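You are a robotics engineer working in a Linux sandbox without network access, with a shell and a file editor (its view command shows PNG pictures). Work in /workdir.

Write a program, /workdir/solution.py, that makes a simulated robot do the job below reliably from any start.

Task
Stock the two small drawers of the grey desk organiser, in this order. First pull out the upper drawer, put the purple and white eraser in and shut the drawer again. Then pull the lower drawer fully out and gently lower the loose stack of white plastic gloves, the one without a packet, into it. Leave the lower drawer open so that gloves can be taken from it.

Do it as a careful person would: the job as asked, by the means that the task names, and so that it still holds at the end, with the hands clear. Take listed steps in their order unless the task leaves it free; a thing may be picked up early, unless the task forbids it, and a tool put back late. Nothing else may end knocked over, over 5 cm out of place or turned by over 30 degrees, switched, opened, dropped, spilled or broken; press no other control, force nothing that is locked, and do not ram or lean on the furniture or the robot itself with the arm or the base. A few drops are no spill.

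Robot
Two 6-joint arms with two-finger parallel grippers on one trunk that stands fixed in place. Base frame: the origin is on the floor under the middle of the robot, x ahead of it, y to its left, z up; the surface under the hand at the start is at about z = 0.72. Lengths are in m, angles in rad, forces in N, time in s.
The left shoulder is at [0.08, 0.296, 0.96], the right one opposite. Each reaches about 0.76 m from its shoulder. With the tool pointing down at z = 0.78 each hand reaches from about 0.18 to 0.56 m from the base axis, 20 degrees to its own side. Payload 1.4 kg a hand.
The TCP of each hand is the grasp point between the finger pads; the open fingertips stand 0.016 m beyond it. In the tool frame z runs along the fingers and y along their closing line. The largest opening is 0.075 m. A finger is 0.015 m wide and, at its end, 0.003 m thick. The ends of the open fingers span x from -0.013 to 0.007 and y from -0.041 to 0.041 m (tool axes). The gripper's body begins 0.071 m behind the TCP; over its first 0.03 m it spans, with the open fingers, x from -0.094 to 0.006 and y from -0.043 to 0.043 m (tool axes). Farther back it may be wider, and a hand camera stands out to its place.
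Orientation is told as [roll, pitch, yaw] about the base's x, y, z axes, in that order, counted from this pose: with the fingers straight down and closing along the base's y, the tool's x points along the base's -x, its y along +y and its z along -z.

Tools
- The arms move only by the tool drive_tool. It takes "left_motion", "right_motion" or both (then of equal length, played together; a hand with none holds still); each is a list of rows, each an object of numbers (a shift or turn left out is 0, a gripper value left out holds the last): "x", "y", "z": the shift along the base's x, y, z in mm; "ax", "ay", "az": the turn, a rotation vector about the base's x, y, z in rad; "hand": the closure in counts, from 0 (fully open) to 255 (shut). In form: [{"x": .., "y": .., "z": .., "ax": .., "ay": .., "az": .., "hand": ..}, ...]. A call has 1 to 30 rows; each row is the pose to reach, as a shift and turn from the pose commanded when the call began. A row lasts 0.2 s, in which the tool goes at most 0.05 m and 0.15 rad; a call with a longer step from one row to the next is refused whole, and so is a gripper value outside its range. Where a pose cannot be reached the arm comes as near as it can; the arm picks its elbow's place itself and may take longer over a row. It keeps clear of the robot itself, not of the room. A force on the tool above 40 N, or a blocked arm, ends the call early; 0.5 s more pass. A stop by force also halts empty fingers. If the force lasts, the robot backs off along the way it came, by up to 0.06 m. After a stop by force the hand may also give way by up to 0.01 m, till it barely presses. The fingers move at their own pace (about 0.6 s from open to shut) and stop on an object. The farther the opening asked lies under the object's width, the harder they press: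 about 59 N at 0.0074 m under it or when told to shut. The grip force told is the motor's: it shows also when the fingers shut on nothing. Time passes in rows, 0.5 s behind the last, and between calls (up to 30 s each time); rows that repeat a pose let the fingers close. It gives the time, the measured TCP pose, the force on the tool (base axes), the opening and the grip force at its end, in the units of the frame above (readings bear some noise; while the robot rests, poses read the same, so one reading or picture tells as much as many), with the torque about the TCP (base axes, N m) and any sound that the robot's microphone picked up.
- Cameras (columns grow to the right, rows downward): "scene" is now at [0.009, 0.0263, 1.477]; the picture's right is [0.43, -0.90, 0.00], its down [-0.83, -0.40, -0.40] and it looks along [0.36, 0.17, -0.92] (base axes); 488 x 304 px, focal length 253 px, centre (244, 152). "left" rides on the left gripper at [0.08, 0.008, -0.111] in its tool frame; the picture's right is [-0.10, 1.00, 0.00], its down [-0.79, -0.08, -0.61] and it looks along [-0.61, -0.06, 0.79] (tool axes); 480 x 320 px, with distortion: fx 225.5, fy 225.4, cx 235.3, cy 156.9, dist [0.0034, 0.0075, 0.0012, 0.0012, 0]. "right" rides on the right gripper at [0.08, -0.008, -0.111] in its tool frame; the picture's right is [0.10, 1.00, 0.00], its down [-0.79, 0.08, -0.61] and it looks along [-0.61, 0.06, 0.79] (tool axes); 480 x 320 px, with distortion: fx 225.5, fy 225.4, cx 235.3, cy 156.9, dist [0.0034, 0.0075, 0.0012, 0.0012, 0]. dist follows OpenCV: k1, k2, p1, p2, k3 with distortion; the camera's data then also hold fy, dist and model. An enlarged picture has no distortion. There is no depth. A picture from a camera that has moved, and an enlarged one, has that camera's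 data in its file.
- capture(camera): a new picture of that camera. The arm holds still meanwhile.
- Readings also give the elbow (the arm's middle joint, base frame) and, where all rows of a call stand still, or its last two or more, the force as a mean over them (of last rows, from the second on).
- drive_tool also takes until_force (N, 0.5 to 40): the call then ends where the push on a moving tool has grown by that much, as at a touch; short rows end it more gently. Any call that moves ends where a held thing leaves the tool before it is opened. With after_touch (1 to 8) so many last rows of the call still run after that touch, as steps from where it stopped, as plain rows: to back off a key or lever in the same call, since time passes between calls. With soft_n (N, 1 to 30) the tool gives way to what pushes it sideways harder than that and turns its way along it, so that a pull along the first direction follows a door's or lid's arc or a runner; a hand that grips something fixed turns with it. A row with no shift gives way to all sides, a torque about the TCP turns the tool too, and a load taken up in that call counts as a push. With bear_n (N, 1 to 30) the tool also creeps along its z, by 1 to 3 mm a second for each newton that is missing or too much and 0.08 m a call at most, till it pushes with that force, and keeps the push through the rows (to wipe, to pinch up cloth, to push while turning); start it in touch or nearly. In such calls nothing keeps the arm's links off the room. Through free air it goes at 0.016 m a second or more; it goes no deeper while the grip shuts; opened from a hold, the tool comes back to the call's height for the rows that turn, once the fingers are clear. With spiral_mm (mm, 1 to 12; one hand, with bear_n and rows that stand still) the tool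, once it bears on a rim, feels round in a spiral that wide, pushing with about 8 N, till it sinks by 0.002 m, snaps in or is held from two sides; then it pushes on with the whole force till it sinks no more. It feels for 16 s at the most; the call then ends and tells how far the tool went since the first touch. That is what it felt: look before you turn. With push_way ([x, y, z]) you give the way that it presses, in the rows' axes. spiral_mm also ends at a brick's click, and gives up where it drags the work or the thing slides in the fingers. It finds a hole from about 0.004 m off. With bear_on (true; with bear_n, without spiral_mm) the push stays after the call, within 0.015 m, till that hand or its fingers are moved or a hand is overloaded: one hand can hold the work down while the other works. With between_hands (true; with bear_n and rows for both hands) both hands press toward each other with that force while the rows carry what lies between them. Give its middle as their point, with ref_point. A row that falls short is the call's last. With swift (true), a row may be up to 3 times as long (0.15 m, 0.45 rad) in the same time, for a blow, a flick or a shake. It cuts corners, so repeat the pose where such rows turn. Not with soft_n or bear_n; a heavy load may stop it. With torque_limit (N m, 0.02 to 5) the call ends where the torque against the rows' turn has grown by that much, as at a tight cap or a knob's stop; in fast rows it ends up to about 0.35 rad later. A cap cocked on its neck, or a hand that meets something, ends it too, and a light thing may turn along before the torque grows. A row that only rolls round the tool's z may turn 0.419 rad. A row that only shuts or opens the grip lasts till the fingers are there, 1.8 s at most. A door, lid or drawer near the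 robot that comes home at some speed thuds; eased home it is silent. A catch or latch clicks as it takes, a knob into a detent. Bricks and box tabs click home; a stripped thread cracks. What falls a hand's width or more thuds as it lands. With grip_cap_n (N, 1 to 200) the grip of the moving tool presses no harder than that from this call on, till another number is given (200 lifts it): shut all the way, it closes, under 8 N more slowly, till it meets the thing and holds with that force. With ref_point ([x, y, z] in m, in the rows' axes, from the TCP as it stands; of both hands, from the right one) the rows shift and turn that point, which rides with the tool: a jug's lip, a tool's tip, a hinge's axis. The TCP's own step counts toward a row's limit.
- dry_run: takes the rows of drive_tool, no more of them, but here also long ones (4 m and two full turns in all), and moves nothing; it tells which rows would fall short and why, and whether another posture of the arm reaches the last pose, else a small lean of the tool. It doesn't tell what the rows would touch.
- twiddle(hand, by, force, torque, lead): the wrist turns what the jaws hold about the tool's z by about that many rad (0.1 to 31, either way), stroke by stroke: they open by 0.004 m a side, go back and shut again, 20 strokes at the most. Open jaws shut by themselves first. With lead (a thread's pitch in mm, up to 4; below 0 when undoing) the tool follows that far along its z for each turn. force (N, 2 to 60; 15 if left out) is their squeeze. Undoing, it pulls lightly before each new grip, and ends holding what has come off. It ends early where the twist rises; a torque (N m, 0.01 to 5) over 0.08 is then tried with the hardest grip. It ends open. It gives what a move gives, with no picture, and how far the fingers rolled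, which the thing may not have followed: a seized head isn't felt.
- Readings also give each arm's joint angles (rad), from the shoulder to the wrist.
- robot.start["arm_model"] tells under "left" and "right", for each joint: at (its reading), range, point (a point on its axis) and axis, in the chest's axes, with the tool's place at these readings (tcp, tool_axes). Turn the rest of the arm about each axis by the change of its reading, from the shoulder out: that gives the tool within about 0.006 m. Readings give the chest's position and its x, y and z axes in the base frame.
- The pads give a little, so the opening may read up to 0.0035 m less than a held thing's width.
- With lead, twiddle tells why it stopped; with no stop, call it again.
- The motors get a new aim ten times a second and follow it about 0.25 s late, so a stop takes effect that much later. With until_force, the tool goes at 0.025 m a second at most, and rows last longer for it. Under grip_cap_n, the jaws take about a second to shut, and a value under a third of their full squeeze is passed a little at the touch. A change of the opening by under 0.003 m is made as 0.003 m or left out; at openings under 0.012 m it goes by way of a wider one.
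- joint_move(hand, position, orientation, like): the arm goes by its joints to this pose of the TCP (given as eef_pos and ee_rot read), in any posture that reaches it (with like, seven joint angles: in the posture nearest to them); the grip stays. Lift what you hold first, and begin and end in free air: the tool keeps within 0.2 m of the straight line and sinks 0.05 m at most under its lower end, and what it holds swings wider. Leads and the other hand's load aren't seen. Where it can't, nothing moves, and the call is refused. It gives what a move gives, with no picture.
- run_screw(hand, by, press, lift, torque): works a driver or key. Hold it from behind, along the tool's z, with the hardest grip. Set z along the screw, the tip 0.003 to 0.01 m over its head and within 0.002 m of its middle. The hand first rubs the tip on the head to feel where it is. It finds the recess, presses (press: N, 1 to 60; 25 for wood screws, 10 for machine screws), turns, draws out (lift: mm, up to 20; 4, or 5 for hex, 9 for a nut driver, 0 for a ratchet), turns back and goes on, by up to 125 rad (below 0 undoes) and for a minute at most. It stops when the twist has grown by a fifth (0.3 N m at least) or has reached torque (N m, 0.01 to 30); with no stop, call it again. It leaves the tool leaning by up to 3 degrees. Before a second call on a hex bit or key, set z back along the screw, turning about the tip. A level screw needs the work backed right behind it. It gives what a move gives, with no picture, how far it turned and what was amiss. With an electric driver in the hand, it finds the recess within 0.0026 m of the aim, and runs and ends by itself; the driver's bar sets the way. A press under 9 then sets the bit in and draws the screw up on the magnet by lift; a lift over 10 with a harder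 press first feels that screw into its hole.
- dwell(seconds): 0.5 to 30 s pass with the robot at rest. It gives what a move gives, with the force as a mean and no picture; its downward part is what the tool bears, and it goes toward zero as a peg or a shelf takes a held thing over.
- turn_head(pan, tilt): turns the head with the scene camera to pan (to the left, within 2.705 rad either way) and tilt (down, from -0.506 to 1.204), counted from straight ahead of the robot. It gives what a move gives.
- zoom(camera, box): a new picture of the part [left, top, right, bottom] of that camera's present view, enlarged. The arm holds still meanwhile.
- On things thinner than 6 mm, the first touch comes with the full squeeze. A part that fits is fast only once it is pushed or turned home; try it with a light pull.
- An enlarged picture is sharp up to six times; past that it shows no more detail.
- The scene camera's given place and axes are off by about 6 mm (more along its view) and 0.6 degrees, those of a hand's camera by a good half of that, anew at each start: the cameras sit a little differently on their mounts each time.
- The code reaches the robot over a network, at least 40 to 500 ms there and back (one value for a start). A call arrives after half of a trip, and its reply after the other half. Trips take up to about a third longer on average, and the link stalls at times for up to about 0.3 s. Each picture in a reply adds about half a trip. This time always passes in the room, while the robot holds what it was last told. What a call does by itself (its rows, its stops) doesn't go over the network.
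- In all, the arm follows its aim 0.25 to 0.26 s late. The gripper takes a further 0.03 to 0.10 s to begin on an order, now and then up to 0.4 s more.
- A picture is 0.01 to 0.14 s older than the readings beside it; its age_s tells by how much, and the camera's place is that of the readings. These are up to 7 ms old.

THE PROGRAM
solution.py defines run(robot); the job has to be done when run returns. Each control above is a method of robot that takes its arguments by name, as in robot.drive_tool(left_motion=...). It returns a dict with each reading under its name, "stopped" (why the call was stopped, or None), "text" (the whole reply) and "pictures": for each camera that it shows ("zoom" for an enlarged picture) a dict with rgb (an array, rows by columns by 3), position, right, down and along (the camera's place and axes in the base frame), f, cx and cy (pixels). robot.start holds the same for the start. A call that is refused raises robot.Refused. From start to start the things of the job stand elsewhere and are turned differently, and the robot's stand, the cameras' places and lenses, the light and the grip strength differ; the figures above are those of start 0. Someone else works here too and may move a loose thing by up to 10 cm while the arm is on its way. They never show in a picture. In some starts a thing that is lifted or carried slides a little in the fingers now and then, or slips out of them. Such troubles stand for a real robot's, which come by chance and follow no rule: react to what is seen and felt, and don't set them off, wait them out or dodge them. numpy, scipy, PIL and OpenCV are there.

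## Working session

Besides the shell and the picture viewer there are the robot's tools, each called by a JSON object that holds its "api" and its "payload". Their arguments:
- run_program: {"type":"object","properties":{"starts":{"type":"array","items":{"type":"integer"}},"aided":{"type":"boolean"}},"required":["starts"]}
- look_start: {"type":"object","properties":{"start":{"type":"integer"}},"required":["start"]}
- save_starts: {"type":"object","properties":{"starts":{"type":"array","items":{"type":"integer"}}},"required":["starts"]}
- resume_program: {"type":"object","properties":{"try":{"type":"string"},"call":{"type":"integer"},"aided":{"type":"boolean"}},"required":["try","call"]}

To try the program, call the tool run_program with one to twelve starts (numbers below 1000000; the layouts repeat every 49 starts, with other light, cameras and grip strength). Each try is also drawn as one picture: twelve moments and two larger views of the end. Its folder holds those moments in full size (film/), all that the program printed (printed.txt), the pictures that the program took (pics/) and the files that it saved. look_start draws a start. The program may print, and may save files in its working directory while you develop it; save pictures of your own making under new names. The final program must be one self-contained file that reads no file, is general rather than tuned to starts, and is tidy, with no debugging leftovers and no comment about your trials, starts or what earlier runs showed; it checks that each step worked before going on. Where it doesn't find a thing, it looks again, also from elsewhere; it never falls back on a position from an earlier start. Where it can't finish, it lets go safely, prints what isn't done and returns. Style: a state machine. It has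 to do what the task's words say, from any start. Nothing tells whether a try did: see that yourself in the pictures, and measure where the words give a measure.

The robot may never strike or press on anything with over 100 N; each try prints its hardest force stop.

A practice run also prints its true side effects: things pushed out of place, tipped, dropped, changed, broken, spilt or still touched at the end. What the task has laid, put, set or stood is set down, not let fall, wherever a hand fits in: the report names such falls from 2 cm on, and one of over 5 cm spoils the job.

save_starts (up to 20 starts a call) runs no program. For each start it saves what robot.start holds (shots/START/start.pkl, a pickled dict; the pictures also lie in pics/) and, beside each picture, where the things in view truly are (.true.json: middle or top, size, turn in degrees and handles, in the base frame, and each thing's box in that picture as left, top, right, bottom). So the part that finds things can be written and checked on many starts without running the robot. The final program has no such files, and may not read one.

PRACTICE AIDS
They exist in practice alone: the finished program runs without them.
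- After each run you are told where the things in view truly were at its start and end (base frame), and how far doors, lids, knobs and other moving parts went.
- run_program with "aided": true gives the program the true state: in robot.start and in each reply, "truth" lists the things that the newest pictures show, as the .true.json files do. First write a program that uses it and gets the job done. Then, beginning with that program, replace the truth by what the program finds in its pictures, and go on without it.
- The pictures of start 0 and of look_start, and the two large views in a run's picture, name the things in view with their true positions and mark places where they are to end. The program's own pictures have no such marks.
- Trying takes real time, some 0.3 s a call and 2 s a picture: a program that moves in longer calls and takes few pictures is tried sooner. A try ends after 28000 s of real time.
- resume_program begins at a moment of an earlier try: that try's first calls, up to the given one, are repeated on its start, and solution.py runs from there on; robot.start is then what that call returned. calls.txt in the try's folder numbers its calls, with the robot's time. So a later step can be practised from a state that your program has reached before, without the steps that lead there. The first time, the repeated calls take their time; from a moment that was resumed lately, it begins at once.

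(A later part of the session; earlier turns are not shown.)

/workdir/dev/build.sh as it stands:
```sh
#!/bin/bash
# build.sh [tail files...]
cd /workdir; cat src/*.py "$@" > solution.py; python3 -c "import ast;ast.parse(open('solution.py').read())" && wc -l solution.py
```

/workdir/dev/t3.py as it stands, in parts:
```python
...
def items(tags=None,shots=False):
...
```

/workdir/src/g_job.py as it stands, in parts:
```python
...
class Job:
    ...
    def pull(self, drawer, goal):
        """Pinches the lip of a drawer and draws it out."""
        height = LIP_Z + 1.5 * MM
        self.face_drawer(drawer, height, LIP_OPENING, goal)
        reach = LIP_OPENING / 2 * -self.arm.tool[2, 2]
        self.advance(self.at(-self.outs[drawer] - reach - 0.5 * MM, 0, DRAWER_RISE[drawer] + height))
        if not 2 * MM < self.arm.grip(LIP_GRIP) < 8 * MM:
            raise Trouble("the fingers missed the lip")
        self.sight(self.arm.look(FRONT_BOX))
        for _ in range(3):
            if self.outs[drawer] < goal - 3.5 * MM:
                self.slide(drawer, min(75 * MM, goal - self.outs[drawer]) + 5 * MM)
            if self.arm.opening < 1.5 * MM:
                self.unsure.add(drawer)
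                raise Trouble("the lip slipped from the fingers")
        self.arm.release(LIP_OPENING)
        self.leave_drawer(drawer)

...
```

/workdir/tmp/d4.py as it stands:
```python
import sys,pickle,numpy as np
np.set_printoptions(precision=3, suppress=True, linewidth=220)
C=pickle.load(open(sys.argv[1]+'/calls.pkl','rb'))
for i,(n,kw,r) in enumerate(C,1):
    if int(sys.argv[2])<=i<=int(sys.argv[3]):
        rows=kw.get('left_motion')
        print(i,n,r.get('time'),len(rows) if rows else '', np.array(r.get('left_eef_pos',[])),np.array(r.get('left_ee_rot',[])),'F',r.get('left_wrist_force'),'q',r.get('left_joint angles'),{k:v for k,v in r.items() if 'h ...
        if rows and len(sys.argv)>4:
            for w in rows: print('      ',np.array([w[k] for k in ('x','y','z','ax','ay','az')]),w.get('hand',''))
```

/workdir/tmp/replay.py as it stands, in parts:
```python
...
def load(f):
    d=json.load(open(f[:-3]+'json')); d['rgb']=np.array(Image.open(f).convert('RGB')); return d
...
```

```bash
cd /workdir; head -30 runs/035_start298/trace.txt | cut -c1-200; grep -h "grip \[" runs/03[45]_start*/trace.txt | grep -E "tilt (5[5-9]|6[0-9])" | awk '{$1="";print}' | head -70; grep -n "LIP" src/b_models.py; python3 tmp/d4.py runs/035_start297 11 17 rows; python3 tmp/d4.py runs/035_start298 11 17 rows
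```

```text
== prepare call 0 t 0.0
== survey call 1 t 2.7
5   sheets [([-62, 410], 'a315 c0.13 p0.108'), ([-158, -203], 'a183 c0.00 p0.000')]
5 gloves ([-158.0, -203.0, 4.0], 4, 'a 183 cut 0.00')
5 erasers [([-31, 277, 0], -157, 22, 'mis 0.5')]
6 erasers [([-31, 276, 0], -158, 22, 'mis 0.3')]
9 fit 0.63 corr [-7.  7.  9.] 4.3° tip [-158.1    7.8  223.6] outs [0. 0.] 1.6s
== open_upper call 9 t 15.9
11 fit 0.74 corr [-1.  4. -3.] 1.1° tip [-47.1   1.6 102.2] outs [0. 0.] 0.9s
13 fit 0.70 corr [-0. -1.  0.] 0.2° tip [-23.5  -0.5 104.3] outs [0. 0.] 0.8s
16 grip [ -1.2   0.4 105.3] -> [ -0.4   0.4 102.9] w 0.0 tilt 61
!! Trouble('the fingers missed the lip')
== recover call 16 t 36.5
18 release [ -0.3   0.5 102.9] -> [  0.2   0.  102.7] w 15.0 tilt 61
== survey call 19 t 41.5
24   sheets [([-79, 407], 'a315 c0.13 p0.109'), ([-161, -208], 'a183 c0.00 p0.000')]
24 gloves ([-161.0, -208.0, 4.0], 5, 'a 183 cut 0.00')
24 erasers [([-45, 275, 0], -157, 22, 'mis 0.5')]
25 erasers [([-46, 274, 0], -157, 22, 'mis 0.2')]
== open_upper call 25 t 53.5
28 fit 0.73 corr [-8. -1. -0.] 1.4° tip [-56.   -3.8 101.2] outs [0. 0.] 0.9s
30 fit 0.71 corr [-1. -1.  1.] 0.2° tip [-24.6  -3.7 106.6] outs [0. 0.] 0.9s
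33 grip [-5.2  0.9 96.2] -> [ -1.4   1.1 100.6] w 3.2 tilt 60
34 fit 0.74 corr [-3.  0. -0.] 0.4° tip [ -3.9   0.8 100.5] outs [0. 0.] 1.1s
36 fit 0.68 corr [ 2. -1.  0.] 0.5° tip [-81.4  -0.1 100.3] outs [76.9  0. ] 1.0s
38 fit 0.65 corr [2. 1. 0.] 0.6° tip [-143.6   -0.2  100.6] outs [138.9   0. ] 2.3s
39 release [-143.6   -0.2  100.6] -> [-144.7   -0.8  100.2] w 15.2 tilt 60
41 fit 0.68 corr [ 0. -1. -1.] 0.1° tip [-173.3   -3.   112. ] outs [138.9   0. ] 2.2s
== fetch_eraser call 41 t 96.2
45 erasers [([-41, 268, 0], -156, 22, 'mis 0.3')]
 grip [-5.7 1.2 95.1] -> [-1.8 0.8 99.9] w 3.2 tilt 64
 grip [-5.1 -0. 45.8] -> [-2.4 -0.6 49. ] w 3.9 tilt 64
 grip [-5.2 0.3 97. ] -> [-2.9 0.2 99.5] w 3.2 tilt 63
 grip [-5.5 0.2 45.2] -> [-3.3 0.3 48.6] w 3.5 tilt 64
 grip [-4.8 -0.1 97.5] -> [ -1.5 -0.1 100.3] w 3.1 tilt 64
 grip [-4.8 1.3 46.2] -> [-2.7 0.4 49.4] w 3.8 tilt 64
 grip [-5.4 0.5 96.2] -> [-2.8 0.5 99.5] w 3.2 tilt 64
 grip [-5.9 1.2 45.7] -> [-2.8 -0.1 49. ] w 4.2 tilt 64
 grip [-4.6 -0.1 98.4] -> [ -1.4 -0.7 101. ] w 3.0 tilt 65
 grip [-5.7 0.8 47.1] -> [-2.2 0.5 49.9] w 4.0 tilt 64
 grip [-4.7 1.5 97. ] -> [ -1.4 0.8 100.3] w 3.2 tilt 64
 grip [-6.1 0.7 45.9] -> [-3.4 -0.1 48.9] w 3.8 tilt 64
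 grip [-5.7 1.5 98.2] -> [ -3.8 1. 100.2] w 2.9 tilt 64
 grip [-6.5 0. 46.2] -> [-3.2 -0.3 49. ] w 3.9 tilt 64
 grip [-5.2 -0.1 98.1] -> [ -2.7 -0.8 100.2] w 3.1 tilt 64
 grip [-5.5 -0.6 45.8] -> [-3. -1.2 49.1] w 4.3 tilt 64
 grip [-4.8 -0.7 97.8] -> [ -2.5 -1.2 101. ] w 2.9 tilt 64
 grip [-3.8 -0.4 46.4] -> [-1.1 -1.2 49.5] w 4.0 tilt 65
 grip [-5.3 -0.9 97.1] -> [-2.7 -0.6 99.7] w 3.2 tilt 64
 grip [-6. 1.3 45.8] -> [-2.7 0.4 48.5] w 4.2 tilt 64
 grip [-5.7 2.7 97.3] -> [ -3.1 1.6 100.4] w 3.2 tilt 63
 grip [-5.6 0.5 46.3] -> [-2.9 -0.3 49.3] w 3.2 tilt 64
 grip [-4.8 -0.1 97.6] -> [ -2.2 0.2 100.3] w 3.2 tilt 64
 grip [-5. 0.3 46. ] -> [-2.4 0.2 48.9] w 3.8 tilt 64
 grip [-5.3 0.7 97.6] -> [ -1.8 0.6 101. ] w 3.2 tilt 64
 grip [-6.5 1. 47.5] -> [-2.9 0.1 50.2] w 3.8 tilt 59
 grip [-4.8 0.8 97.8] -> [ -0.9 0. 101. ] w 3.4 tilt 60
 grip [-6.9 0.3 47.8] -> [-3.7 -0.2 50.1] w 3.1 tilt 59
 grip [-6. 0.9 97.9] -> [ -2.8 0.6 100.9] w 3.4 tilt 64
 grip [-6.1 0.6 45.3] -> [-2.7 0.5 50.2] w 3.6 tilt 64
 grip [ -0.7 1. 104.8] -> [ -1.4 1.1 102.6] w 0.6 tilt 65
 grip [-5.4 0.1 96.6] -> [ -1.5 0.2 100.7] w 3.4 tilt 64
 grip [-6.2 1.6 47.1] -> [-3.4 1.2 50.2] w 4.2 tilt 60
 grip [ -1.2 0.4 105.3] -> [ -0.4 0.4 102.9] w 0.0 tilt 61
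 grip [-5.2 0.9 96.2] -> [ -1.4 1.1 100.6] w 3.2 tilt 60
 grip [-5. 2.5 46.2] -> [-2. 2.3 49.1] w 4.3 tilt 60
 grip [-5.2 -0.8 98.8] -> [ -3.4 -1.2 101. ] w 2.8 tilt 64
 grip [-5.8 1.6 46.9] -> [-3. 0.8 49.7] w 3.2 tilt 64
 grip [-4.2 2.6 97.1] -> [ -1.9 2.1 100.7] w 3.2 tilt 64
 grip [-5. 0.3 46.1] -> [-1.7 -0.6 48.9] w 3.5 tilt 64
 grip [-5.2 1.8 98. ] -> [-3. 1.5 99.8] w 2.9 tilt 64
 grip [-6. 0.4 45.6] -> [-2.4 -0.4 48.6] w 4.3 tilt 60
 grip [-5.6 0.8 98.2] -> [ -2.7 0.3 100.9] w 3.4 tilt 64
 grip [-5.9 1.3 46.9] -> [-2.4 -0.3 49.8] w 4.3 tilt 60
 grip [-5.5 0.1 96.3] -> [ -1.7 -0.4 100.4] w 3.3 tilt 64
 grip [-4.5 0.7 46. ] -> [-1.9 0.3 49.3] w 4.2 tilt 64
 grip [-5. 0.7 97.7] -> [-2.4 0.3 99.6] w 2.9 tilt 64
 grip [-7.5 1. 46.2] -> [-3.4 0.4 48.4] w 3.6 tilt 60
 grip [-7.2 2. 96.4] -> [ -3.1 1.4 100.6] w 3.3 tilt 60
 grip [-6.2 0.7 46.8] -> [-2.7 -0.1 49.8] w 4.3 tilt 59
17:LIP_Z = 49.1 * MM
11 zoom None  [] [] F None q None {}
12 drive_tool 24.0 6 [0.573 0.24  0.833] [ 1.14  -0.026 -1.573] F [-2.3, -0.9, 1.6] q [0.276, 0.716, 0.0, 2.187, -0.888, 1.808, -1.431] {}
       [ 8.652  3.243  1.241  0.001 -0.003  0.007] 
       [13.407  3.681  0.789  0.003 -0.005  0.007] 
       [18.151  4.195  0.356  0.005 -0.007  0.007] 
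       [20.993  4.539  0.105  0.006 -0.008  0.007] 
       [22.413  4.721 -0.019  0.007 -0.009  0.008] 
       [22.886  4.783 -0.059  0.007 -0.009  0.008] 
13 zoom None  [] [] F None q None {}
14 drive_tool 26.6 6 [0.585 0.242 0.83 ] [ 1.145 -0.023 -1.574] F [-4.2, 0.1, 2.2] q [0.26, 0.752, 0.0, 2.136, -0.88, 1.794, -1.443] {}
       [ 5.502  1.03   0.549 -0.001 -0.005 -0.004] 
       [ 7.583  0.989 -0.893 -0.001 -0.005 -0.005] 
       [ 9.615  1.093 -2.355 -0.001 -0.005 -0.005] 
       [10.834  1.156 -3.233 -0.001 -0.005 -0.005] 
       [11.443  1.188 -3.671 -0.001 -0.005 -0.005] 
       [11.647  1.198 -3.817 -0.001 -0.005 -0.005] 
15 drive_tool 28.2 5 [0.596 0.242 0.831] [ 1.161 -0.026 -1.571] F [-4.8, 0.8, 2.4] q [0.257, 0.777, 0.0, 2.093, -0.876, 1.796, -1.443] {}
       [ 4.97  -0.426  1.151 -0.002 -0.006 -0.   ] 
       [ 7.635 -0.138  0.386 -0.001 -0.006  0.001] 
       [ 9.214  0.141 -0.051 -0.001 -0.006  0.001] 
       [ 9.988  0.132 -0.27  -0.001 -0.006  0.002] 
       [10.24   0.079 -0.343 -0.001 -0.006  0.002] 
16 drive_tool 29.8 2 [0.595 0.242 0.829] [ 1.15  -0.018 -1.572] F [-3.1, 0.2, 1.4] q [0.257, 0.778, 0.0, 2.091, -0.867, 1.798, -1.449] {}
       [0. 0. 0. 0. 0. 0.] 255
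       [0. 0. 0. 0. 0. 0.] 
17 dwell 30.9  [0.595 0.242 0.829] [ 1.15  -0.018 -1.572] F [-3.2, 0.9, 2.2] q [0.257, 0.778, 0.0, 2.091, -0.867, 1.798, -1.449] {}
11 zoom None  [] [] F None q None {}
12 drive_tool 29.1 6 [0.528 0.238 0.821] [ 1.019  0.031 -1.517] F [-2.4, 0.3, 1.3] q [0.339, 0.628, 0.0, 2.293, -0.761, 1.92, -1.384] {}
       [ 8.566  1.139  0.991 -0.01  -0.005  0.015] 
       [13.573  0.834  0.666 -0.014 -0.008  0.02 ] 
       [18.568  0.605  0.368 -0.017 -0.012  0.025] 
       [21.558  0.502  0.202 -0.018 -0.014  0.028] 
       [23.058  0.419  0.108 -0.019 -0.015  0.029] 
       [23.559  0.386  0.075 -0.019 -0.016  0.03 ] 
13 zoom None  [] [] F None q None {}
14 drive_tool 32.9 6 [0.54  0.239 0.82 ] [ 1.024  0.03  -1.513] F [-2.1, 0.3, 1.9] q [0.328, 0.656, 0.0, 2.244, -0.745, 1.915, -1.388] {}
       [ 5.746 -0.697  0.482  0.002 -0.002 -0.008] 
       [ 8.132 -0.51  -0.254  0.004 -0.002 -0.009] 
       [10.477 -0.324 -1.056  0.003 -0.001 -0.009] 
       [11.883 -0.212 -1.537  0.003 -0.001 -0.009] 
       [12.587 -0.156 -1.778  0.003 -0.001 -0.009] 
       [12.821 -0.137 -1.858  0.003 -0.001 -0.009] 
15 drive_tool 34.8 5 [0.55  0.239 0.822] [ 1.031  0.033 -1.515] F [-4.4, 0.2, 3.8] q [0.319, 0.674, 0.0, 2.201, -0.73, 1.908, -1.4] {}
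       [ 4.56   0.1    0.842 -0.002 -0.005  0.002] 
       [ 7.178  0.04   0.107 -0.002 -0.005  0.002] 
       [ 8.748  0.005 -0.334 -0.002 -0.005  0.002] 
       [ 9.534 -0.013 -0.554 -0.002 -0.005  0.002] 
       [ 9.795 -0.019 -0.627 -0.002 -0.005  0.002] 
16 drive_tool 36.5 2 [0.551 0.239 0.819] [ 1.031  0.033 -1.513] F [-2.1, -0.8, 1.1] q [0.319, 0.684, 0.0, 2.196, -0.733, 1.908, -1.398] {}
       [0. 0. 0. 0. 0. 0.] 255
       [0. 0. 0. 0. 0. 0.] 
17 dwell 38.0  [0.551 0.239 0.819] [ 1.031  0.033 -1.513] F [-2.9, 0.5, 0.9] q [0.319, 0.684, 0.0, 2.196, -0.733, 1.908, -1.398] {}
```

```bash
cd /workdir; sed -n 1,126p src/b_models.py | head -80; cat > tmp/lip.py <<'EOF'
import sys,glob,pickle,re,numpy as np
from scipy.spatial.transform import Rotation as R
TD=np.diag([-1,1,-1.])
def tip(r):
    M=R.from_euler('xyz',r['left_ee_rot']).as_matrix()@TD
    return (np.array(r['left_eef_pos'])+M[:,2]*0.016)*1000
rows={'upper':[], 'lower':[]}
for d in sorted(glob.glob('runs/0[23]*_start*')):
    try: L=open(d+'/trace.txt').read().splitlines(); C=pickle.load(open(d+'/calls.pkl','rb'))
    except Exception: continue
    if int(d[5:8])<24: continue
    for i,l in enumerate(L):
        m=re.match(r'== open_(upper|lower)',l)
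        if m and i+3<len(L) and ' fit ' in L[i+2] and ' grip ' in L[i+3]:
            n=int(L[i+2].split()[0]); z=float(re.search(r'tip \[([^\]]*)\]',L[i+2]).group(1).split()[2])
            z1=float(re.search(r'tip \[([^\]]*)\]',L[i+1]).group(1).split()[2])
            w=float(re.search(r' w ([\d.]+)',L[i+3]).group(1))
            t0=tip(C[n-2][2]); t1=tip(C[n][2]); t2=tip(C[n+1][2])
            rows[m.group(1)].append((z1,z,z+t1[2]-t0[2],z+t2[2]-t0[2],w,d))
for k,v in rows.items():
    a=np.array([x[:5] for x in v]); print(k,len(a),'mean',a.mean(0).round(1),'sd',a.std(0).round(1),'min',a.min(0).round(1),'max',a.max(0).round(1))
    for x in sorted(v,key=lambda x:-x[2])[:8]+sorted(v,key=lambda x:x[2])[:3]: print('   ',np.round(x[:5],1),x[5])
EOF
python3 tmp/lip.py
```

```text
# ---------------------------------------------------------------------------------------------
# Shapes of the organiser and of the hand
#
# The organiser's frame has its origin on the table, at the front of the drawers and in their
# middle; x runs into the organiser and z up. Boxes are (x0, x1, y0, y1, z0, z1, tone), in mm.
# ---------------------------------------------------------------------------------------------

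Face = namedtuple("Face", "corners normal shade part")
TABLE, BEYOND, HAND, BODY, UPPER, LOWER = range(6)

TABLE_Z = 0.72
STROKE = 145 * MM
DRAWER_RISE = {LOWER: 0.0, UPPER: 50.7 * MM}
DRAWER_INNER_Y = 46 * MM
DRAWER_FLOOR_Z = 8 * MM
DRAWER_RIM_Z = 50.6 * MM
LIP_Z = 49.1 * MM

BODY_BOXES = [
    (0, 184, 52.2, 55, 0, 112.3, 1.0),              # walls of the drawer column
    (0, 184, -54.6, -51.8, 0, 112.3, 1.0),
    (181.2, 184, -231, 55, 0, 112.3, 1.0),          # back wall
    (0.4, 3.2, -51.8, 52.2, 103.3, 112.3, 1.0),     # rail, roof, shelf and base of the column
    (3.2, 181.2, -51.8, 52.2, 103.3, 105.8, 1.0),
    (3.5, 181.2, -51.8, 52.2, 53.2, 55.8, 0.5),
    (0.4, 181.2, -51.8, 52.2, 0, 5.4, 0.8),
    (4, 181.2, -51.8, 52.2, 5.4, 103.3, 0.3),       # the dark inside
    (0.7, 3.3, -228.2, -54.6, 0, 43.5, 1.0),        # walls and floor of the open bins
    (61.5, 63.7, -228.2, -54.6, 0, 49.3, 1.0),
    (116.5, 118.7, -228.2, -54.6, 0, 77.7, 1.0),
    (3.3, 181.2, -228.2, -54.6, 0, 5.4, 0.4),
]
BIN_END_WALL = [(0, 0), (184, 0), (184, 112.3), (10, 43.5), (0, 43.5)]
DRAWER_BOXES = [
    (-7, -0.9, -48.9, 48.9, 47.8, 50.6, 1.2),       # lip
    (-0.9, 1.4, -48.2, 48.2, 6.1, 50.6, 1.0),       # front, sides and floor
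    (1.4, 175, -48.2, -46, 6.1, 50.6, 1.0),
    (1.4, 175, 46, 48.2, 6.1, 50.6, 1.0),
    (1.4, 175, -46, 46, 6.1, 8, 0.7),
]

# Sections of a finger in the tool frame, in mm: z, x0, x1 and y0, y1 beyond half the opening.
FINGER_SECTIONS = [(16, -7.5, 5.4, -0.1, 2.5), (-10.4, -34.4, 4.9, 1.0, 7.6),
                   (-35, -66, 4, 0.7, 18.6), (-50, -94, 4, 0.7, 28), (-71, -94, 4, 0.7, 28)]
# The hand behind its fingers: rail, motor and camera.
HAND_BOXES = [(-94, 6, -47, 47, -100, -71, 0), (-85, -15, -35, 35, -240, -100, 0),
              (-15, 104, -12, 28, -140, -100, 0)]
TIP = np.array([-1.0, 0.0, 16.0]) * MM
MAX_OPENING = 75 * MM


def loft(first, second, part, tone):
    """The faces of the convex solid that joins two polygons."""
    first, second = np.array(first, float) * MM, np.array(second, float) * MM
    middle = (first.mean(0) + second.mean(0)) / 2
    sides = [np.array([first[i - 1], first[i], second[i], second[i - 1]]) for i in range(len(first))]
    faces = []
    for corners in [first, second] + sides:
        normal = np.cross(corners, np.roll(corners, -1, 0)).sum(0)
        normal /= norm(normal)
        if normal @ (corners.mean(0) - middle) < 0:
            corners, normal = corners[::-1], -normal
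        light = 1.0 if part == HAND else 0.72 + 0.28 * normal[2] + 0.1 * abs(normal[0])
        faces.append(Face(corners, normal, tone * light, part))
    return faces


def rectangle(x0, x1, y0, y1, z):
    return [(x0, y0, z), (x1, y0, z), (x1, y1, z), (x0, y1, z)]


def box_faces(boxes, part):
    return [face for *plan, z0, z1, tone in boxes
            for face in loft(rectangle(*plan, z0), rectangle(*plan, z1), part, tone)]


def placed(faces, frame):
    return [face._replace(corners=apply(frame, face.corners), normal=frame[:3, :3] @ face.normal)
            for face in faces]

upper 46 mean [102.2 103.3 101.7  97.9   3. ] sd [2.3 1.5 1.2 1.8 0.6] min [97.1 99.6 98.5 95.9  0. ] max [106.3 107.1 104.1 105.3   3.5]
    [ 98.1 104.4 104.1  97.9   3.2] runs/034_start224
    [103.  105.  103.7  99.5   3.1] runs/025_start103
    [ 97.1 105.  103.5  98.6   3.3] runs/025_start126
    [102.4 107.1 103.5 104.8   0.6] runs/035_start297
    [102.2 104.3 103.5 105.3   0. ] runs/035_start298
    [101.6 105.1 103.2  98.2   3. ] runs/034_start179
    [100.3 103.8 103.1  99.1   2.6] runs/033_start100
    [101.9 104.3 103.1  98.1   3.3] runs/025_start97
    [101.2 106.6  98.5  95.9   3.2] runs/035_start298
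    [103.2 102.   99.7  96.4   3.4] runs/035_start297
    [100.1 103.2  99.9  96.    3.2] runs/033_start100
lower 58 mean [55.3 52.4 50.1 46.7  3.9] sd [2.8 1.2 1.3 0.8 0.4] min [48.7 49.  46.6 44.9  3. ] max [61.4 55.1 53.9 50.6  4.7]
    [56.8 53.2 53.9 46.3  4.2] runs/025_start96
    [56.5 53.2 52.7 47.4  3. ] runs/033_start89
    [56.4 54.3 52.  46.6  3.8] runs/033_start64
    [58.4 52.  51.9 46.9  3.9] runs/034_start187
    [54.5 52.6 51.8 47.   3.9] runs/027_start31
    [61.4 52.4 51.8 46.6  3.9] runs/025_start126
    [53.1 52.6 51.8 46.6  3.5] runs/025_start100
    [53.3 51.2 51.7 46.9  4.2] runs/027_start35
    [55.2 52.5 46.6 44.9  3.6] runs/035_start296
    [57.1 52.2 47.2 45.7  4.1] runs/033_start100
    [53.2 50.8 47.6 48.7  4.7] runs/027_start31
```

```bash
cd /workdir; sed -i 's/height = LIP_Z + 1.5 \* MM/height = LIP_Z + 0.5 * MM/' src/g_job.py; grep -n "height = LIP_Z" src/g_job.py; dev/build.sh dev/rec.py dev/main.py; cat dev/sum.sh
```

```text
279:        height = LIP_Z + 0.5 * MM
462:        height = LIP_Z - 18 * MM
1727 solution.py
#!/bin/bash
# one line per start: states, troubles, sounds, folds, lowest fit
for d in $(ls -d /workdir/runs/$1_start* | sort -t t -k3 -n); do python3 - $d <<'PY'
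import sys,re
d=sys.argv[1]; T=open(d+'/trace.txt').read().splitlines(); out=[]
ab=dict(prepare='',survey='S',open_upper='OU',fetch_eraser='FE',move_eraser='ME',stow_eraser='SE',shut_upper='SU',open_lower='OL',fetch_gloves='FG',stow_gloves='SG',check_gloves='CG',retake_gloves='RG',recover='R',drag_eraser='DE')
fits=[]
for l in T:
    w=l.split()
    if l.startswith('=='): out.append(ab.get(w[1],w[1]))
    elif l.startswith('!!'): out.append('!'+re.sub(r"Trouble\(|the |['\")]",'',l[3:])[-40:].replace(' ','_'))
    elif 'heard' in l: out.append('<'+l.split("heard': '")[1].split("'")[0]+'>')
    elif ' folds ' in l: out.append('(%s/%s)'%(w[2][:4],w[3][:5]))
    elif len(w)>1 and w[1]=='grip': out.append('w'+w[-3])
    elif len(w)>1 and w[1]=='fit': fits.append(float(w[2]))
print(d.split('start')[1],' '.join(out),'fit>=%.2f'%min(fits or [0]))
PY
done
```

{"api": "run_program", "payload": {"starts": [307,308,311,312,313,314,315,316,317,318,319,320]}}

```text
start 307: the program ran to its end; ended at 206 s after 88 calls; force stops 0; side effects: none; picture: runs/036_start307/film.png
truly, at the start (base frame, m): upper organiser drawer middle [0.645, 0.238, 0.789], slid to 0.0 (shut 0.0, open 0.145); eraser middle [0.457, 0.438, 0.726], turned -58.0 degrees; lower organiser drawer middle [0.645, 0.238, 0.739], slid to 0.0 (shut 0.0, open 0.145); loose stack of plastic gloves middle [0.403, 0.029, 0.723], its own corners [[0.336, -0.028, 0.722], [0.469, -0.03, 0.723], [0.459, 0.109, 0.723], [0.328, 0.089, 0.722]], 100% lying open; pen middle [0.588, -0.365, 0.725], turned -84.0 degrees; pen middle [0.618, -0.36, 0.725], turned -94.0 degrees; marker pen middle [0.653, -0.37, 0.729], turned -87.0 degrees; glue stick middle [0.7, -0.322, 0.768], turned -70.0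 degrees; antiseptic tube middle [0.75, -0.405, 0.776], turned -120.0 degrees; lid middle [0.81, -0.395, 0.81], turned -130.0 degrees; pill bottle middle [0.81, -0.395, 0.768], turned -130.0 degrees
truly, at the end (base frame, m): upper organiser drawer middle [0.646, 0.239, 0.789], slid to 0.0 (shut 0.0, open 0.145); eraser middle [0.676, 0.244, 0.786], turned -1.0 degrees; lower organiser drawer middle [0.501, 0.243, 0.739], slid to 0.145 (shut 0.0, open 0.145); loose stack of plastic gloves middle [0.496, 0.241, 0.741], its own corners [[0.453, 0.241, 0.731], [0.54, 0.197, 0.732], [0.553, 0.286, 0.731], [0.427, 0.283, 0.732]], 76% lying open; lower drawer top [0.502, 0.242, 0.728], turned -91.0 degrees; packet of large gloves middle [0.511, 0.642, 0.723], its own corners [[0.397, 0.55, 0.721], [0.513, 0.555, 0.72], [0.513, 0.73, 0.72], [0.399, 0.734, 0.726]], 75% lying open; pen middle [0.588, -0.365, 0.725], turned -84.0 degrees
truly, parts that move: upper organiser drawer slides from 0 (shut) to 145 (open) mm: 0 at the start, 0 to 141.4 on the way, 0 at the end; lower organiser drawer slides from 0 (shut) to 145 (open) mm: 0 at the start, 0 to 145 on the way, 145 at the end
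Done: the eraser is in the shut upper drawer and the gloves are in the open lower one.

start 308: the program ran to its end; ended at 209 s after 90 calls; force stops 0; side effects: none; picture: runs/036_start308/film.png
truly, at the start (base frame, m): upper organiser drawer middle [0.645, 0.188, 0.789], slid to 0.0 (shut 0.0, open 0.145); eraser middle [0.456, 0.432, 0.726], turned -81.0 degrees; upper drawer top [0.646, 0.188, 0.778], turned -90.0 degrees; lower organiser drawer middle [0.645, 0.188, 0.739], slid to 0.0 (shut 0.0, open 0.145); loose stack of plastic gloves middle [0.403, -0.021, 0.723], its own corners [[0.336, -0.078, 0.722], [0.469, -0.08, 0.723], [0.459, 0.059, 0.723], [0.328, 0.039, 0.722]], 100% lying open; pen middle [0.588, -0.415, 0.725], turned -84.0 degrees; pen middle [0.618, -0.41, 0.725], turned -94.0 degrees; marker pen middle [0.653, -0.42, 0.729], turned -87.0 degrees; glue stick middle [0.7, -0.372, 0.768], turned -70.0 degrees; antiseptic tube middle [0.75, -0.455, 0.776], turned -120.0 degrees; lid middle [0.81, -0.445, 0.81], turned -130.0 degrees
truly, at the end (base frame, m): upper organiser drawer middle [0.645, 0.191, 0.789], slid to 0.0002 (shut 0.0, open 0.145); eraser middle [0.623, 0.188, 0.786], turned 178.0 degrees; lower organiser drawer middle [0.5, 0.194, 0.739], slid to 0.145 (shut 0.0, open 0.145); loose stack of plastic gloves middle [0.49, 0.192, 0.741], its own corners [[0.44, 0.151, 0.731], [0.55, 0.148, 0.734], [0.541, 0.208, 0.732], [0.433, 0.24, 0.741]], 79% lying open; lower drawer top [0.501, 0.194, 0.728], turned -91.0 degrees; packet of large gloves middle [0.511, 0.592, 0.723], its own corners [[0.397, 0.5, 0.721], [0.513, 0.505, 0.72], [0.513, 0.68, 0.72], [0.399, 0.684, 0.726]], 75% lying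 open
truly, parts that move: upper organiser drawer slides from 0 (shut) to 145 (open) mm: 0 at the start, 0 to 139.9 on the way, 0.2 at the end; lower organiser drawer slides from 0 (shut) to 145 (open) mm: 0 at the start, 0 to 145 on the way, 145 at the end
Done: the eraser is in the shut upper drawer and the gloves are in the open lower one.

start 311: the program ran to its end; ended at 245 s after 106 calls; force stops 0; side effects: none; picture: runs/036_start311/film.png
truly, at the start (base frame, m): upper organiser drawer middle [0.645, 0.188, 0.789], slid to 0.0 (shut 0.0, open 0.145); eraser middle [0.264, 0.456, 0.726], turned 41.0 degrees; lower organiser drawer middle [0.645, 0.188, 0.739], slid to 0.0 (shut 0.0, open 0.145); loose stack of plastic gloves middle [0.403, -0.021, 0.723], its own corners [[0.336, -0.078, 0.722], [0.469, -0.08, 0.723], [0.459, 0.059, 0.723], [0.328, 0.039, 0.722]], 100% lying open; pen middle [0.588, -0.415, 0.725], turned -84.0 degrees; pen middle [0.618, -0.41, 0.725], turned -94.0 degrees; marker pen middle [0.653, -0.42, 0.729], turned -87.0 degrees; glue stick middle [0.7, -0.372, 0.768], turned -70.0 degrees; antiseptic tube middle [0.75, -0.455, 0.776], turned -120.0 degrees; lid middle [0.81, -0.445, 0.81], turned -130.0 degrees
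truly, at the end (base frame, m): upper organiser drawer middle [0.645, 0.189, 0.789], slid to 0.0001 (shut 0.0, open 0.145); eraser middle [0.625, 0.19, 0.786], turned -1.0 degrees; lower organiser drawer middle [0.5, 0.192, 0.739], slid to 0.145 (shut 0.0, open 0.145); loose stack of plastic gloves middle [0.49, 0.191, 0.74], its own corners [[0.426, 0.149, 0.731], [0.536, 0.147, 0.756], [0.536, 0.236, 0.731], [0.431, 0.238, 0.731]], 78% lying open; lower drawer top [0.501, 0.192, 0.728], turned -91.0 degrees; packet of large gloves middle [0.511, 0.592, 0.723], its own corners [[0.397, 0.5, 0.721], [0.513, 0.505, 0.72], [0.513, 0.68, 0.72], [0.399, 0.684, 0.726]], 75% lying open
truly, parts that move: upper organiser drawer slides from 0 (shut) to 145 (open) mm: 0 at the start, 0 to 139 on the way, 0.1 at the end; lower organiser drawer slides from 0 (shut) to 145 (open) mm: 0 at the start, 0 to 145 on the way, 145 at the end
Trouble while picking up the eraser: stopped in row 6 (left hand): the held thing left the tool; the commanded pose is now the measured one.
Done: the eraser is in the shut upper drawer and the gloves are in the open lower one.

start 312: the program ran to its end; ended at 208 s after 90 calls; force stops 0; side effects: none; picture: runs/036_start312/film.png
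truly, at the start (base frame, m): upper organiser drawer middle [0.695, 0.138, 0.789], slid to 0.0 (shut 0.0, open 0.145); eraser middle [0.624, 0.392, 0.726], turned -42.0 degrees; lower organiser drawer middle [0.695, 0.138, 0.739], slid to 0.0 (shut 0.0, open 0.145); loose stack of plastic gloves middle [0.453, -0.071, 0.723], its own corners [[0.386, -0.128, 0.722], [0.518, -0.131, 0.723], [0.509, 0.009, 0.723], [0.378, -0.011, 0.722]], 100% lying open
truly, at the end (base frame, m): upper organiser drawer middle [0.696, 0.139, 0.789], slid to 0.0 (shut 0.0, open 0.145); eraser middle [0.673, 0.137, 0.786], turned 0.0 degrees; lower organiser drawer middle [0.551, 0.142, 0.739], slid to 0.145 (shut 0.0, open 0.145); loose stack of plastic gloves middle [0.541, 0.144, 0.741], its own corners [[0.483, 0.099, 0.731], [0.595, 0.097, 0.732], [0.59, 0.165, 0.731], [0.481, 0.188, 0.731]], 80% lying open; lower drawer top [0.552, 0.142, 0.728], turned -91.0 degrees; packet of large gloves middle [0.561, 0.542, 0.723], its own corners [[0.448, 0.449, 0.721], [0.563, 0.455, 0.72], [0.563, 0.63, 0.72], [0.449, 0.634, 0.726]], 75% lying open
truly, parts that move: upper organiser drawer slides from 0 (shut) to 145 (open) mm: 0 at the start, 0 to 140.7 on the way, 0 at the end; lower organiser drawer slides from 0 (shut) to 145 (open) mm: 0 at the start, 0 to 145 on the way, 145 at the end
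Done: the eraser is in the shut upper drawer and the gloves are in the open lower one.

start 313: the program ran to its end; ended at 210 s after 89 calls; force stops 0; side effects: none; picture: runs/036_start313/film.png
truly, at the start (base frame, m): upper organiser drawer middle [0.645, 0.188, 0.789], slid to 0.0 (shut 0.0, open 0.145); eraser middle [0.338, 0.367, 0.726], turned 68.0 degrees; lower organiser drawer middle [0.645, 0.188, 0.739], slid to 0.0 (shut 0.0, open 0.145); loose stack of plastic gloves middle [0.403, -0.021, 0.723], its own corners [[0.336, -0.078, 0.722], [0.469, -0.08, 0.723], [0.459, 0.059, 0.723], [0.328, 0.039, 0.722]], 100% lying open; pen middle [0.588, -0.415, 0.725], turned -84.0 degrees; pen middle [0.618, -0.41, 0.725], turned -94.0 degrees; marker pen middle [0.653, -0.42, 0.729], turned -87.0 degrees; glue stick middle [0.7, -0.372, 0.768], turned -70.0 degrees; antiseptic tube middle [0.75, -0.455, 0.776], turned -120.0 degrees; lid middle [0.81, -0.445, 0.81], turned -130.0 degrees
truly, at the end (base frame, m): upper organiser drawer middle [0.641, 0.19, 0.789], slid to 0.0 (shut 0.0, open 0.145); eraser middle [0.615, 0.189, 0.786], turned 0.0 degrees; upper drawer top [0.642, 0.19, 0.778], turned -91.0 degrees; lower organiser drawer middle [0.496, 0.191, 0.739], slid to 0.145 (shut 0.0, open 0.145); loose stack of plastic gloves middle [0.485, 0.191, 0.74], its own corners [[0.426, 0.147, 0.734], [0.536, 0.146, 0.745], [0.521, 0.236, 0.731], [0.425, 0.236, 0.731]], 78% lying open; lower drawer top [0.497, 0.191, 0.728], turned -91.0 degrees; packet of large gloves middle [0.511, 0.592, 0.723], its own corners [[0.397, 0.5, 0.721], [0.513, 0.505, 0.72], [0.513, 0.68, 0.72], [0.399, 0.684, 0.726]], 75% lying open
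truly, parts that move: upper organiser drawer slides from 0 (shut) to 145 (open) mm: 0 at the start, 0 to 140.5 on the way, 0 at the end; lower organiser drawer slides from 0 (shut) to 145 (open) mm: 0 at the start, 0 to 145 on the way, 145 at the end
Done: the eraser is in the shut upper drawer and the gloves are in the open lower one.

start 314: the program ran to its end; ended at 201 s after 87 calls; force stops 0; side effects: none; picture: runs/036_start314/film.png
truly, at the start (base frame, m): upper organiser drawer middle [0.645, 0.188, 0.789], slid to 0.0 (shut 0.0, open 0.145); eraser middle [0.31, 0.327, 0.726], turned 46.0 degrees; lower organiser drawer middle [0.645, 0.188, 0.739], slid to 0.0 (shut 0.0, open 0.145); loose stack of plastic gloves middle [0.403, -0.021, 0.723], its own corners [[0.336, -0.078, 0.722], [0.469, -0.08, 0.723], [0.459, 0.059, 0.723], [0.328, 0.039, 0.722]], 100% lying open; pen middle [0.588, -0.415, 0.725], turned -84.0 degrees; pen middle [0.618, -0.41, 0.725], turned -94.0 degrees; marker pen middle [0.653, -0.42, 0.729], turned -87.0 degrees; glue stick middle [0.7, -0.372, 0.768], turned -70.0 degrees; antiseptic tube middle [0.75, -0.455, 0.776], turned -120.0 degrees; lid middle [0.81, -0.445, 0.81], turned -130.0 degrees
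truly, at the end (base frame, m): upper organiser drawer middle [0.641, 0.19, 0.789], slid to 0.0 (shut 0.0, open 0.145); eraser middle [0.619, 0.191, 0.786], turned -3.0 degrees; lower organiser drawer middle [0.496, 0.194, 0.739], slid to 0.145 (shut 0.0, open 0.145); loose stack of plastic gloves middle [0.487, 0.196, 0.74], its own corners [[0.425, 0.151, 0.731], [0.537, 0.148, 0.731], [0.523, 0.237, 0.731], [0.426, 0.24, 0.731]], 80% lying open; lower drawer top [0.497, 0.194, 0.728], turned -91.0 degrees; packet of large gloves middle [0.511, 0.592, 0.723], its own corners [[0.397, 0.5, 0.721], [0.513, 0.505, 0.72], [0.513, 0.68, 0.72], [0.399, 0.684, 0.726]], 75% lying open
truly, parts that move: upper organiser drawer slides from 0 (shut) to 145 (open) mm: 0 at the start, 0 to 140.1 on the way, 0 at the end; lower organiser drawer slides from 0 (shut) to 145 (open) mm: 0 at the start, 0 to 145 on the way, 145 at the end
Done: the eraser is in the shut upper drawer and the gloves are in the open lower one.

start 315: the program ran to its end; ended at 209 s after 90 calls; force stops 0; side effects: none; picture: runs/036_start315/film.png
truly, at the start (base frame, m): upper organiser drawer middle [0.695, 0.188, 0.789], slid to 0.0 (shut 0.0, open 0.145); eraser middle [0.569, 0.409, 0.726], turned -73.0 degrees; lower organiser drawer middle [0.695, 0.188, 0.739], slid to 0.0 (shut 0.0, open 0.145); loose stack of plastic gloves middle [0.453, -0.021, 0.723], its own corners [[0.386, -0.078, 0.722], [0.518, -0.081, 0.723], [0.509, 0.059, 0.723], [0.378, 0.039, 0.722]], 100% lying open
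truly, at the end (base frame, m): upper organiser drawer middle [0.697, 0.189, 0.789], slid to 0.0001 (shut 0.0, open 0.145); eraser middle [0.677, 0.187, 0.786], turned -2.0 degrees; lower organiser drawer middle [0.552, 0.191, 0.739], slid to 0.145 (shut 0.0, open 0.145); loose stack of plastic gloves middle [0.538, 0.191, 0.74], its own corners [[0.476, 0.148, 0.732], [0.594, 0.146, 0.731], [0.566, 0.227, 0.731], [0.484, 0.237, 0.731]], 77% lying open; lower drawer top [0.553, 0.191, 0.728], turned -91.0 degrees; packet of large gloves middle [0.561, 0.592, 0.723], its own corners [[0.448, 0.499, 0.721], [0.563, 0.505, 0.72], [0.563, 0.68, 0.72], [0.449, 0.684, 0.726]], 75% lying open
truly, parts that move: upper organiser drawer slides from 0 (shut) to 145 (open) mm: 0 at the start, 0 to 140 on the way, 0.1 at the end; lower organiser drawer slides from 0 (shut) to 145 (open) mm: 0 at the start, 0 to 145 on the way, 145 at the end
Done: the eraser is in the shut upper drawer and the gloves are in the open lower one.

start 316: the program ran to its end; ended at 202 s after 89 calls; force stops 0; side effects: none; picture: runs/036_start316/film.png
truly, at the start (base frame, m): upper organiser drawer middle [0.695, 0.188, 0.789], slid to 0.0 (shut 0.0, open 0.145); eraser middle [0.348, 0.255, 0.726], turned -114.0 degrees; upper drawer top [0.696, 0.188, 0.778], turned -90.0 degrees; lower organiser drawer middle [0.695, 0.188, 0.739], slid to 0.0 (shut 0.0, open 0.145); loose stack of plastic gloves middle [0.453, -0.021, 0.723], its own corners [[0.386, -0.078, 0.722], [0.519, -0.08, 0.723], [0.509, 0.059, 0.723], [0.378, 0.039, 0.722]], 100% lying open; pen middle [0.638, -0.415, 0.725], turned -84.0 degrees; pen middle [0.668, -0.41, 0.725], turned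 -94.0 degrees; marker pen middle [0.703, -0.42, 0.729], turned -87.0 degrees; glue stick middle [0.75, -0.372, 0.768], turned -70.0 degrees
truly, at the end (base frame, m): upper organiser drawer middle [0.694, 0.189, 0.789], slid to 0.0 (shut 0.0, open 0.145); eraser middle [0.668, 0.189, 0.786], turned 179.0 degrees; lower organiser drawer middle [0.549, 0.194, 0.739], slid to 0.145 (shut 0.0, open 0.145); loose stack of plastic gloves middle [0.542, 0.193, 0.74], its own corners [[0.483, 0.151, 0.731], [0.601, 0.148, 0.739], [0.579, 0.214, 0.731], [0.478, 0.24, 0.732]], 83% lying open; lower drawer top [0.55, 0.194, 0.728], turned -92.0 degrees; packet of large gloves middle [0.561, 0.592, 0.723], its own corners [[0.447, 0.5, 0.721], [0.563, 0.505, 0.72], [0.563, 0.68, 0.72], [0.449, 0.684, 0.726]], 75% lying open
truly, parts that move: upper organiser drawer slides from 0 (shut) to 145 (open) mm: 0 at the start, 0 to 141.8 on the way, 0 at the end; lower organiser drawer slides from 0 (shut) to 145 (open) mm: 0 at the start, 0 to 145 on the way, 145 at the end
Done: the eraser is in the shut upper drawer and the gloves are in the open lower one.

start 317: the program ran to its end; ended at 205 s after 89 calls; force stops 0; side effects: none; picture: runs/036_start317/film.png
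truly, at the start (base frame, m): upper organiser drawer middle [0.645, 0.138, 0.789], slid to 0.0 (shut 0.0, open 0.145); eraser middle [0.41, 0.386, 0.726], turned 113.0 degrees; lower organiser drawer middle [0.645, 0.138, 0.739], slid to 0.0 (shut 0.0, open 0.145); loose stack of plastic gloves middle [0.403, -0.071, 0.723], its own corners [[0.336, -0.128, 0.722], [0.468, -0.131, 0.723], [0.459, 0.009, 0.723], [0.328, -0.011, 0.722]], 100% lying open; packet of large gloves middle [0.511, 0.542, 0.723], its own corners [[0.398, 0.449, 0.721], [0.513, 0.455, 0.72], [0.513, 0.63, 0.72], [0.399, 0.634, 0.726]], 75% lying open
truly, at the end (base frame, m): upper organiser drawer middle [0.647, 0.139, 0.789], slid to 0.0 (shut 0.0, open 0.145); eraser middle [0.628, 0.137, 0.786], turned 178.0 degrees; lower organiser drawer middle [0.502, 0.141, 0.739], slid to 0.145 (shut 0.0, open 0.145); loose stack of plastic gloves middle [0.491, 0.143, 0.741], its own corners [[0.433, 0.098, 0.731], [0.537, 0.096, 0.731], [0.524, 0.185, 0.765], [0.427, 0.187, 0.744]], 78% lying open; lower drawer top [0.503, 0.141, 0.728], turned -91.0 degrees; packet of large gloves middle [0.511, 0.542, 0.723], its own corners [[0.398, 0.449, 0.721], [0.513, 0.455, 0.72], [0.513, 0.63, 0.72], [0.399, 0.634, 0.726]], 75% lying open
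truly, parts that move: upper organiser drawer slides from 0 (shut) to 145 (open) mm: 0 at the start, 0 to 140.1 on the way, 0 at the end; lower organiser drawer slides from 0 (shut) to 145 (open) mm: 0 at the start, 0 to 145 on the way, 145 at the end
Done: the eraser is in the shut upper drawer and the gloves are in the open lower one.

start 318: the program ran to its end; ended at 207 s after 89 calls; force stops 0; side effects: none; picture: runs/036_start318/film.png
truly, at the start (base frame, m): upper organiser drawer middle [0.645, 0.238, 0.789], slid to 0.0 (shut 0.0, open 0.145); eraser middle [0.267, 0.207, 0.726], turned -97.0 degrees; lower organiser drawer middle [0.645, 0.238, 0.739], slid to 0.0 (shut 0.0, open 0.145); loose stack of plastic gloves middle [0.403, 0.029, 0.723], its own corners [[0.336, -0.028, 0.722], [0.469, -0.03, 0.723], [0.459, 0.109, 0.723], [0.328, 0.089, 0.722]], 100% lying open; pen middle [0.588, -0.365, 0.725], turned -84.0 degrees; pen middle [0.618, -0.36, 0.725], turned -94.0 degrees; marker pen middle [0.653, -0.37, 0.729], turned -87.0 degrees; glue stick middle [0.7, -0.322, 0.768], turned -70.0 degrees; antiseptic tube middle [0.75, -0.405, 0.776], turned -120.0 degrees; lid middle [0.81, -0.395, 0.81], turned -130.0 degrees; pill bottle middle [0.81, -0.395, 0.768], turned -130.0 degrees; packet of large gloves middle [0.511, 0.642, 0.723], its own corners [[0.397, 0.55, 0.721], [0.513, 0.555, 0.72], [0.513, 0.73, 0.72], [0.399, 0.734, 0.726]], 75% lying open
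truly, at the end (base frame, m): upper organiser drawer middle [0.65, 0.241, 0.789], slid to 0.0 (shut 0.0, open 0.145); eraser middle [0.627, 0.245, 0.786], turned -2.0 degrees; lower organiser drawer middle [0.505, 0.248, 0.739], slid to 0.145 (shut 0.0, open 0.145); loose stack of plastic gloves middle [0.492, 0.247, 0.739], its own corners [[0.432, 0.208, 0.731], [0.548, 0.201, 0.732], [0.517, 0.283, 0.731], [0.427, 0.296, 0.731]], 79% lying open; lower drawer top [0.506, 0.248, 0.728], turned -93.0 degrees; packet of large gloves middle [0.511, 0.642, 0.723], its own corners [[0.397, 0.55, 0.721], [0.513, 0.555, 0.72], [0.513, 0.73, 0.72], [0.399, 0.734, 0.726]], 75% lying open; pen middle [0.588, -0.365, 0.725], turned -84.0 degrees
truly, parts that move: upper organiser drawer slides from 0 (shut) to 145 (open) mm: 0 at the start, 0 to 141.6 on the way, 0 at the end; lower organiser drawer slides from 0 (shut) to 145 (open) mm: 0 at the start, 0 to 145 on the way, 145 at the end
Done: the eraser is in the shut upper drawer and the gloves are in the open lower one.

start 319: the program ran to its end; ended at 221 s after 90 calls; force stops 0; side effects: none; picture: runs/036_start319/film.png
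truly, at the start (base frame, m): upper organiser drawer middle [0.695, 0.188, 0.789], slid to 0.0 (shut 0.0, open 0.145); eraser middle [0.298, 0.251, 0.726], turned -104.0 degrees; upper drawer top [0.696, 0.188, 0.778], turned -90.0 degrees; lower organiser drawer middle [0.695, 0.188, 0.739], slid to 0.0 (shut 0.0, open 0.145); loose stack of plastic gloves middle [0.453, -0.021, 0.723], its own corners [[0.386, -0.078, 0.722], [0.519, -0.08, 0.723], [0.509, 0.059, 0.723], [0.378, 0.039, 0.722]], 100% lying open; pen middle [0.638, -0.415, 0.725], turned -84.0 degrees; pen middle [0.668, -0.41, 0.725], turned -94.0 degrees; marker pen middle [0.703, -0.42, 0.729], turned -87.0 degrees; glue stick middle [0.75, -0.372, 0.768], turned -70.0 degrees
truly, at the end (base frame, m): upper organiser drawer middle [0.696, 0.19, 0.789], slid to 0.0001 (shut 0.0, open 0.145); eraser middle [0.728, 0.194, 0.786], turned 178.0 degrees; lower organiser drawer middle [0.551, 0.193, 0.739], slid to 0.145 (shut 0.0, open 0.145); loose stack of plastic gloves middle [0.541, 0.191, 0.741], its own corners [[0.477, 0.155, 0.731], [0.594, 0.148, 0.732], [0.582, 0.237, 0.734], [0.493, 0.239, 0.761]], 81% lying open; lower drawer top [0.552, 0.193, 0.728], turned -91.0 degrees; packet of large gloves middle [0.561, 0.592, 0.723], its own corners [[0.447, 0.5, 0.721], [0.563, 0.505, 0.72], [0.563, 0.68, 0.72], [0.449, 0.684, 0.726]], 75% lying open
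truly, parts that move: upper organiser drawer slides from 0 (shut) to 145 (open) mm: 0 at the start, 0 to 140.8 on the way, 0.1 at the end; lower organiser drawer slides from 0 (shut) to 145 (open) mm: 0 at the start, 0 to 145 on the way, 145 at the end
Done: the eraser is in the shut upper drawer and the gloves are in the open lower one.

start 320: the program ran to its end; ended at 243 s after 107 calls; force stops 0; side effects: none; picture: runs/036_start320/film.png
truly, at the start (base frame, m): upper organiser drawer middle [0.645, 0.188, 0.789], slid to 0.0 (shut 0.0, open 0.145); eraser middle [0.523, 0.276, 0.726], turned 162.0 degrees; upper drawer top [0.646, 0.188, 0.778], turned -90.0 degrees; lower organiser drawer middle [0.645, 0.188, 0.739], slid to 0.0 (shut 0.0, open 0.145); loose stack of plastic gloves middle [0.403, -0.021, 0.723], its own corners [[0.336, -0.078, 0.722], [0.469, -0.08, 0.723], [0.459, 0.059, 0.723], [0.328, 0.039, 0.722]], 100% lying open; pen middle [0.588, -0.415, 0.725], turned -84.0 degrees; pen middle [0.618, -0.41, 0.725], turned -94.0 degrees; marker pen middle [0.653, -0.42, 0.729], turned -87.0 degrees; glue stick middle [0.7, -0.372, 0.768], turned -70.0 degrees; antiseptic tube middle [0.75, -0.455, 0.776], turned -120.0 degrees; lid middle [0.81, -0.445, 0.81], turned -130.0 degrees
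truly, at the end (base frame, m): upper organiser drawer middle [0.645, 0.19, 0.789], slid to 0.0 (shut 0.0, open 0.145); eraser middle [0.627, 0.189, 0.786], turned 179.0 degrees; lower organiser drawer middle [0.5, 0.193, 0.739], slid to 0.145 (shut 0.0, open 0.145); loose stack of plastic gloves middle [0.493, 0.191, 0.741], its own corners [[0.434, 0.149, 0.731], [0.547, 0.147, 0.731], [0.544, 0.23, 0.731], [0.432, 0.238, 0.732]], 79% lying open; lower drawer top [0.501, 0.193, 0.728], turned -91.0 degrees; packet of large gloves middle [0.511, 0.592, 0.723], its own corners [[0.397, 0.5, 0.721], [0.513, 0.505, 0.72], [0.513, 0.68, 0.72], [0.399, 0.684, 0.726]], 75% lying open
truly, parts that move: upper organiser drawer slides from 0 (shut) to 145 (open) mm: 0 at the start, 0 to 140.8 on the way, 0 at the end; lower organiser drawer slides from 0 (shut) to 145 (open) mm: 0 at the start, 0 to 145 on the way, 145 at the end
Done: the eraser is in the shut upper drawer and the gloves are in the open lower one.
```

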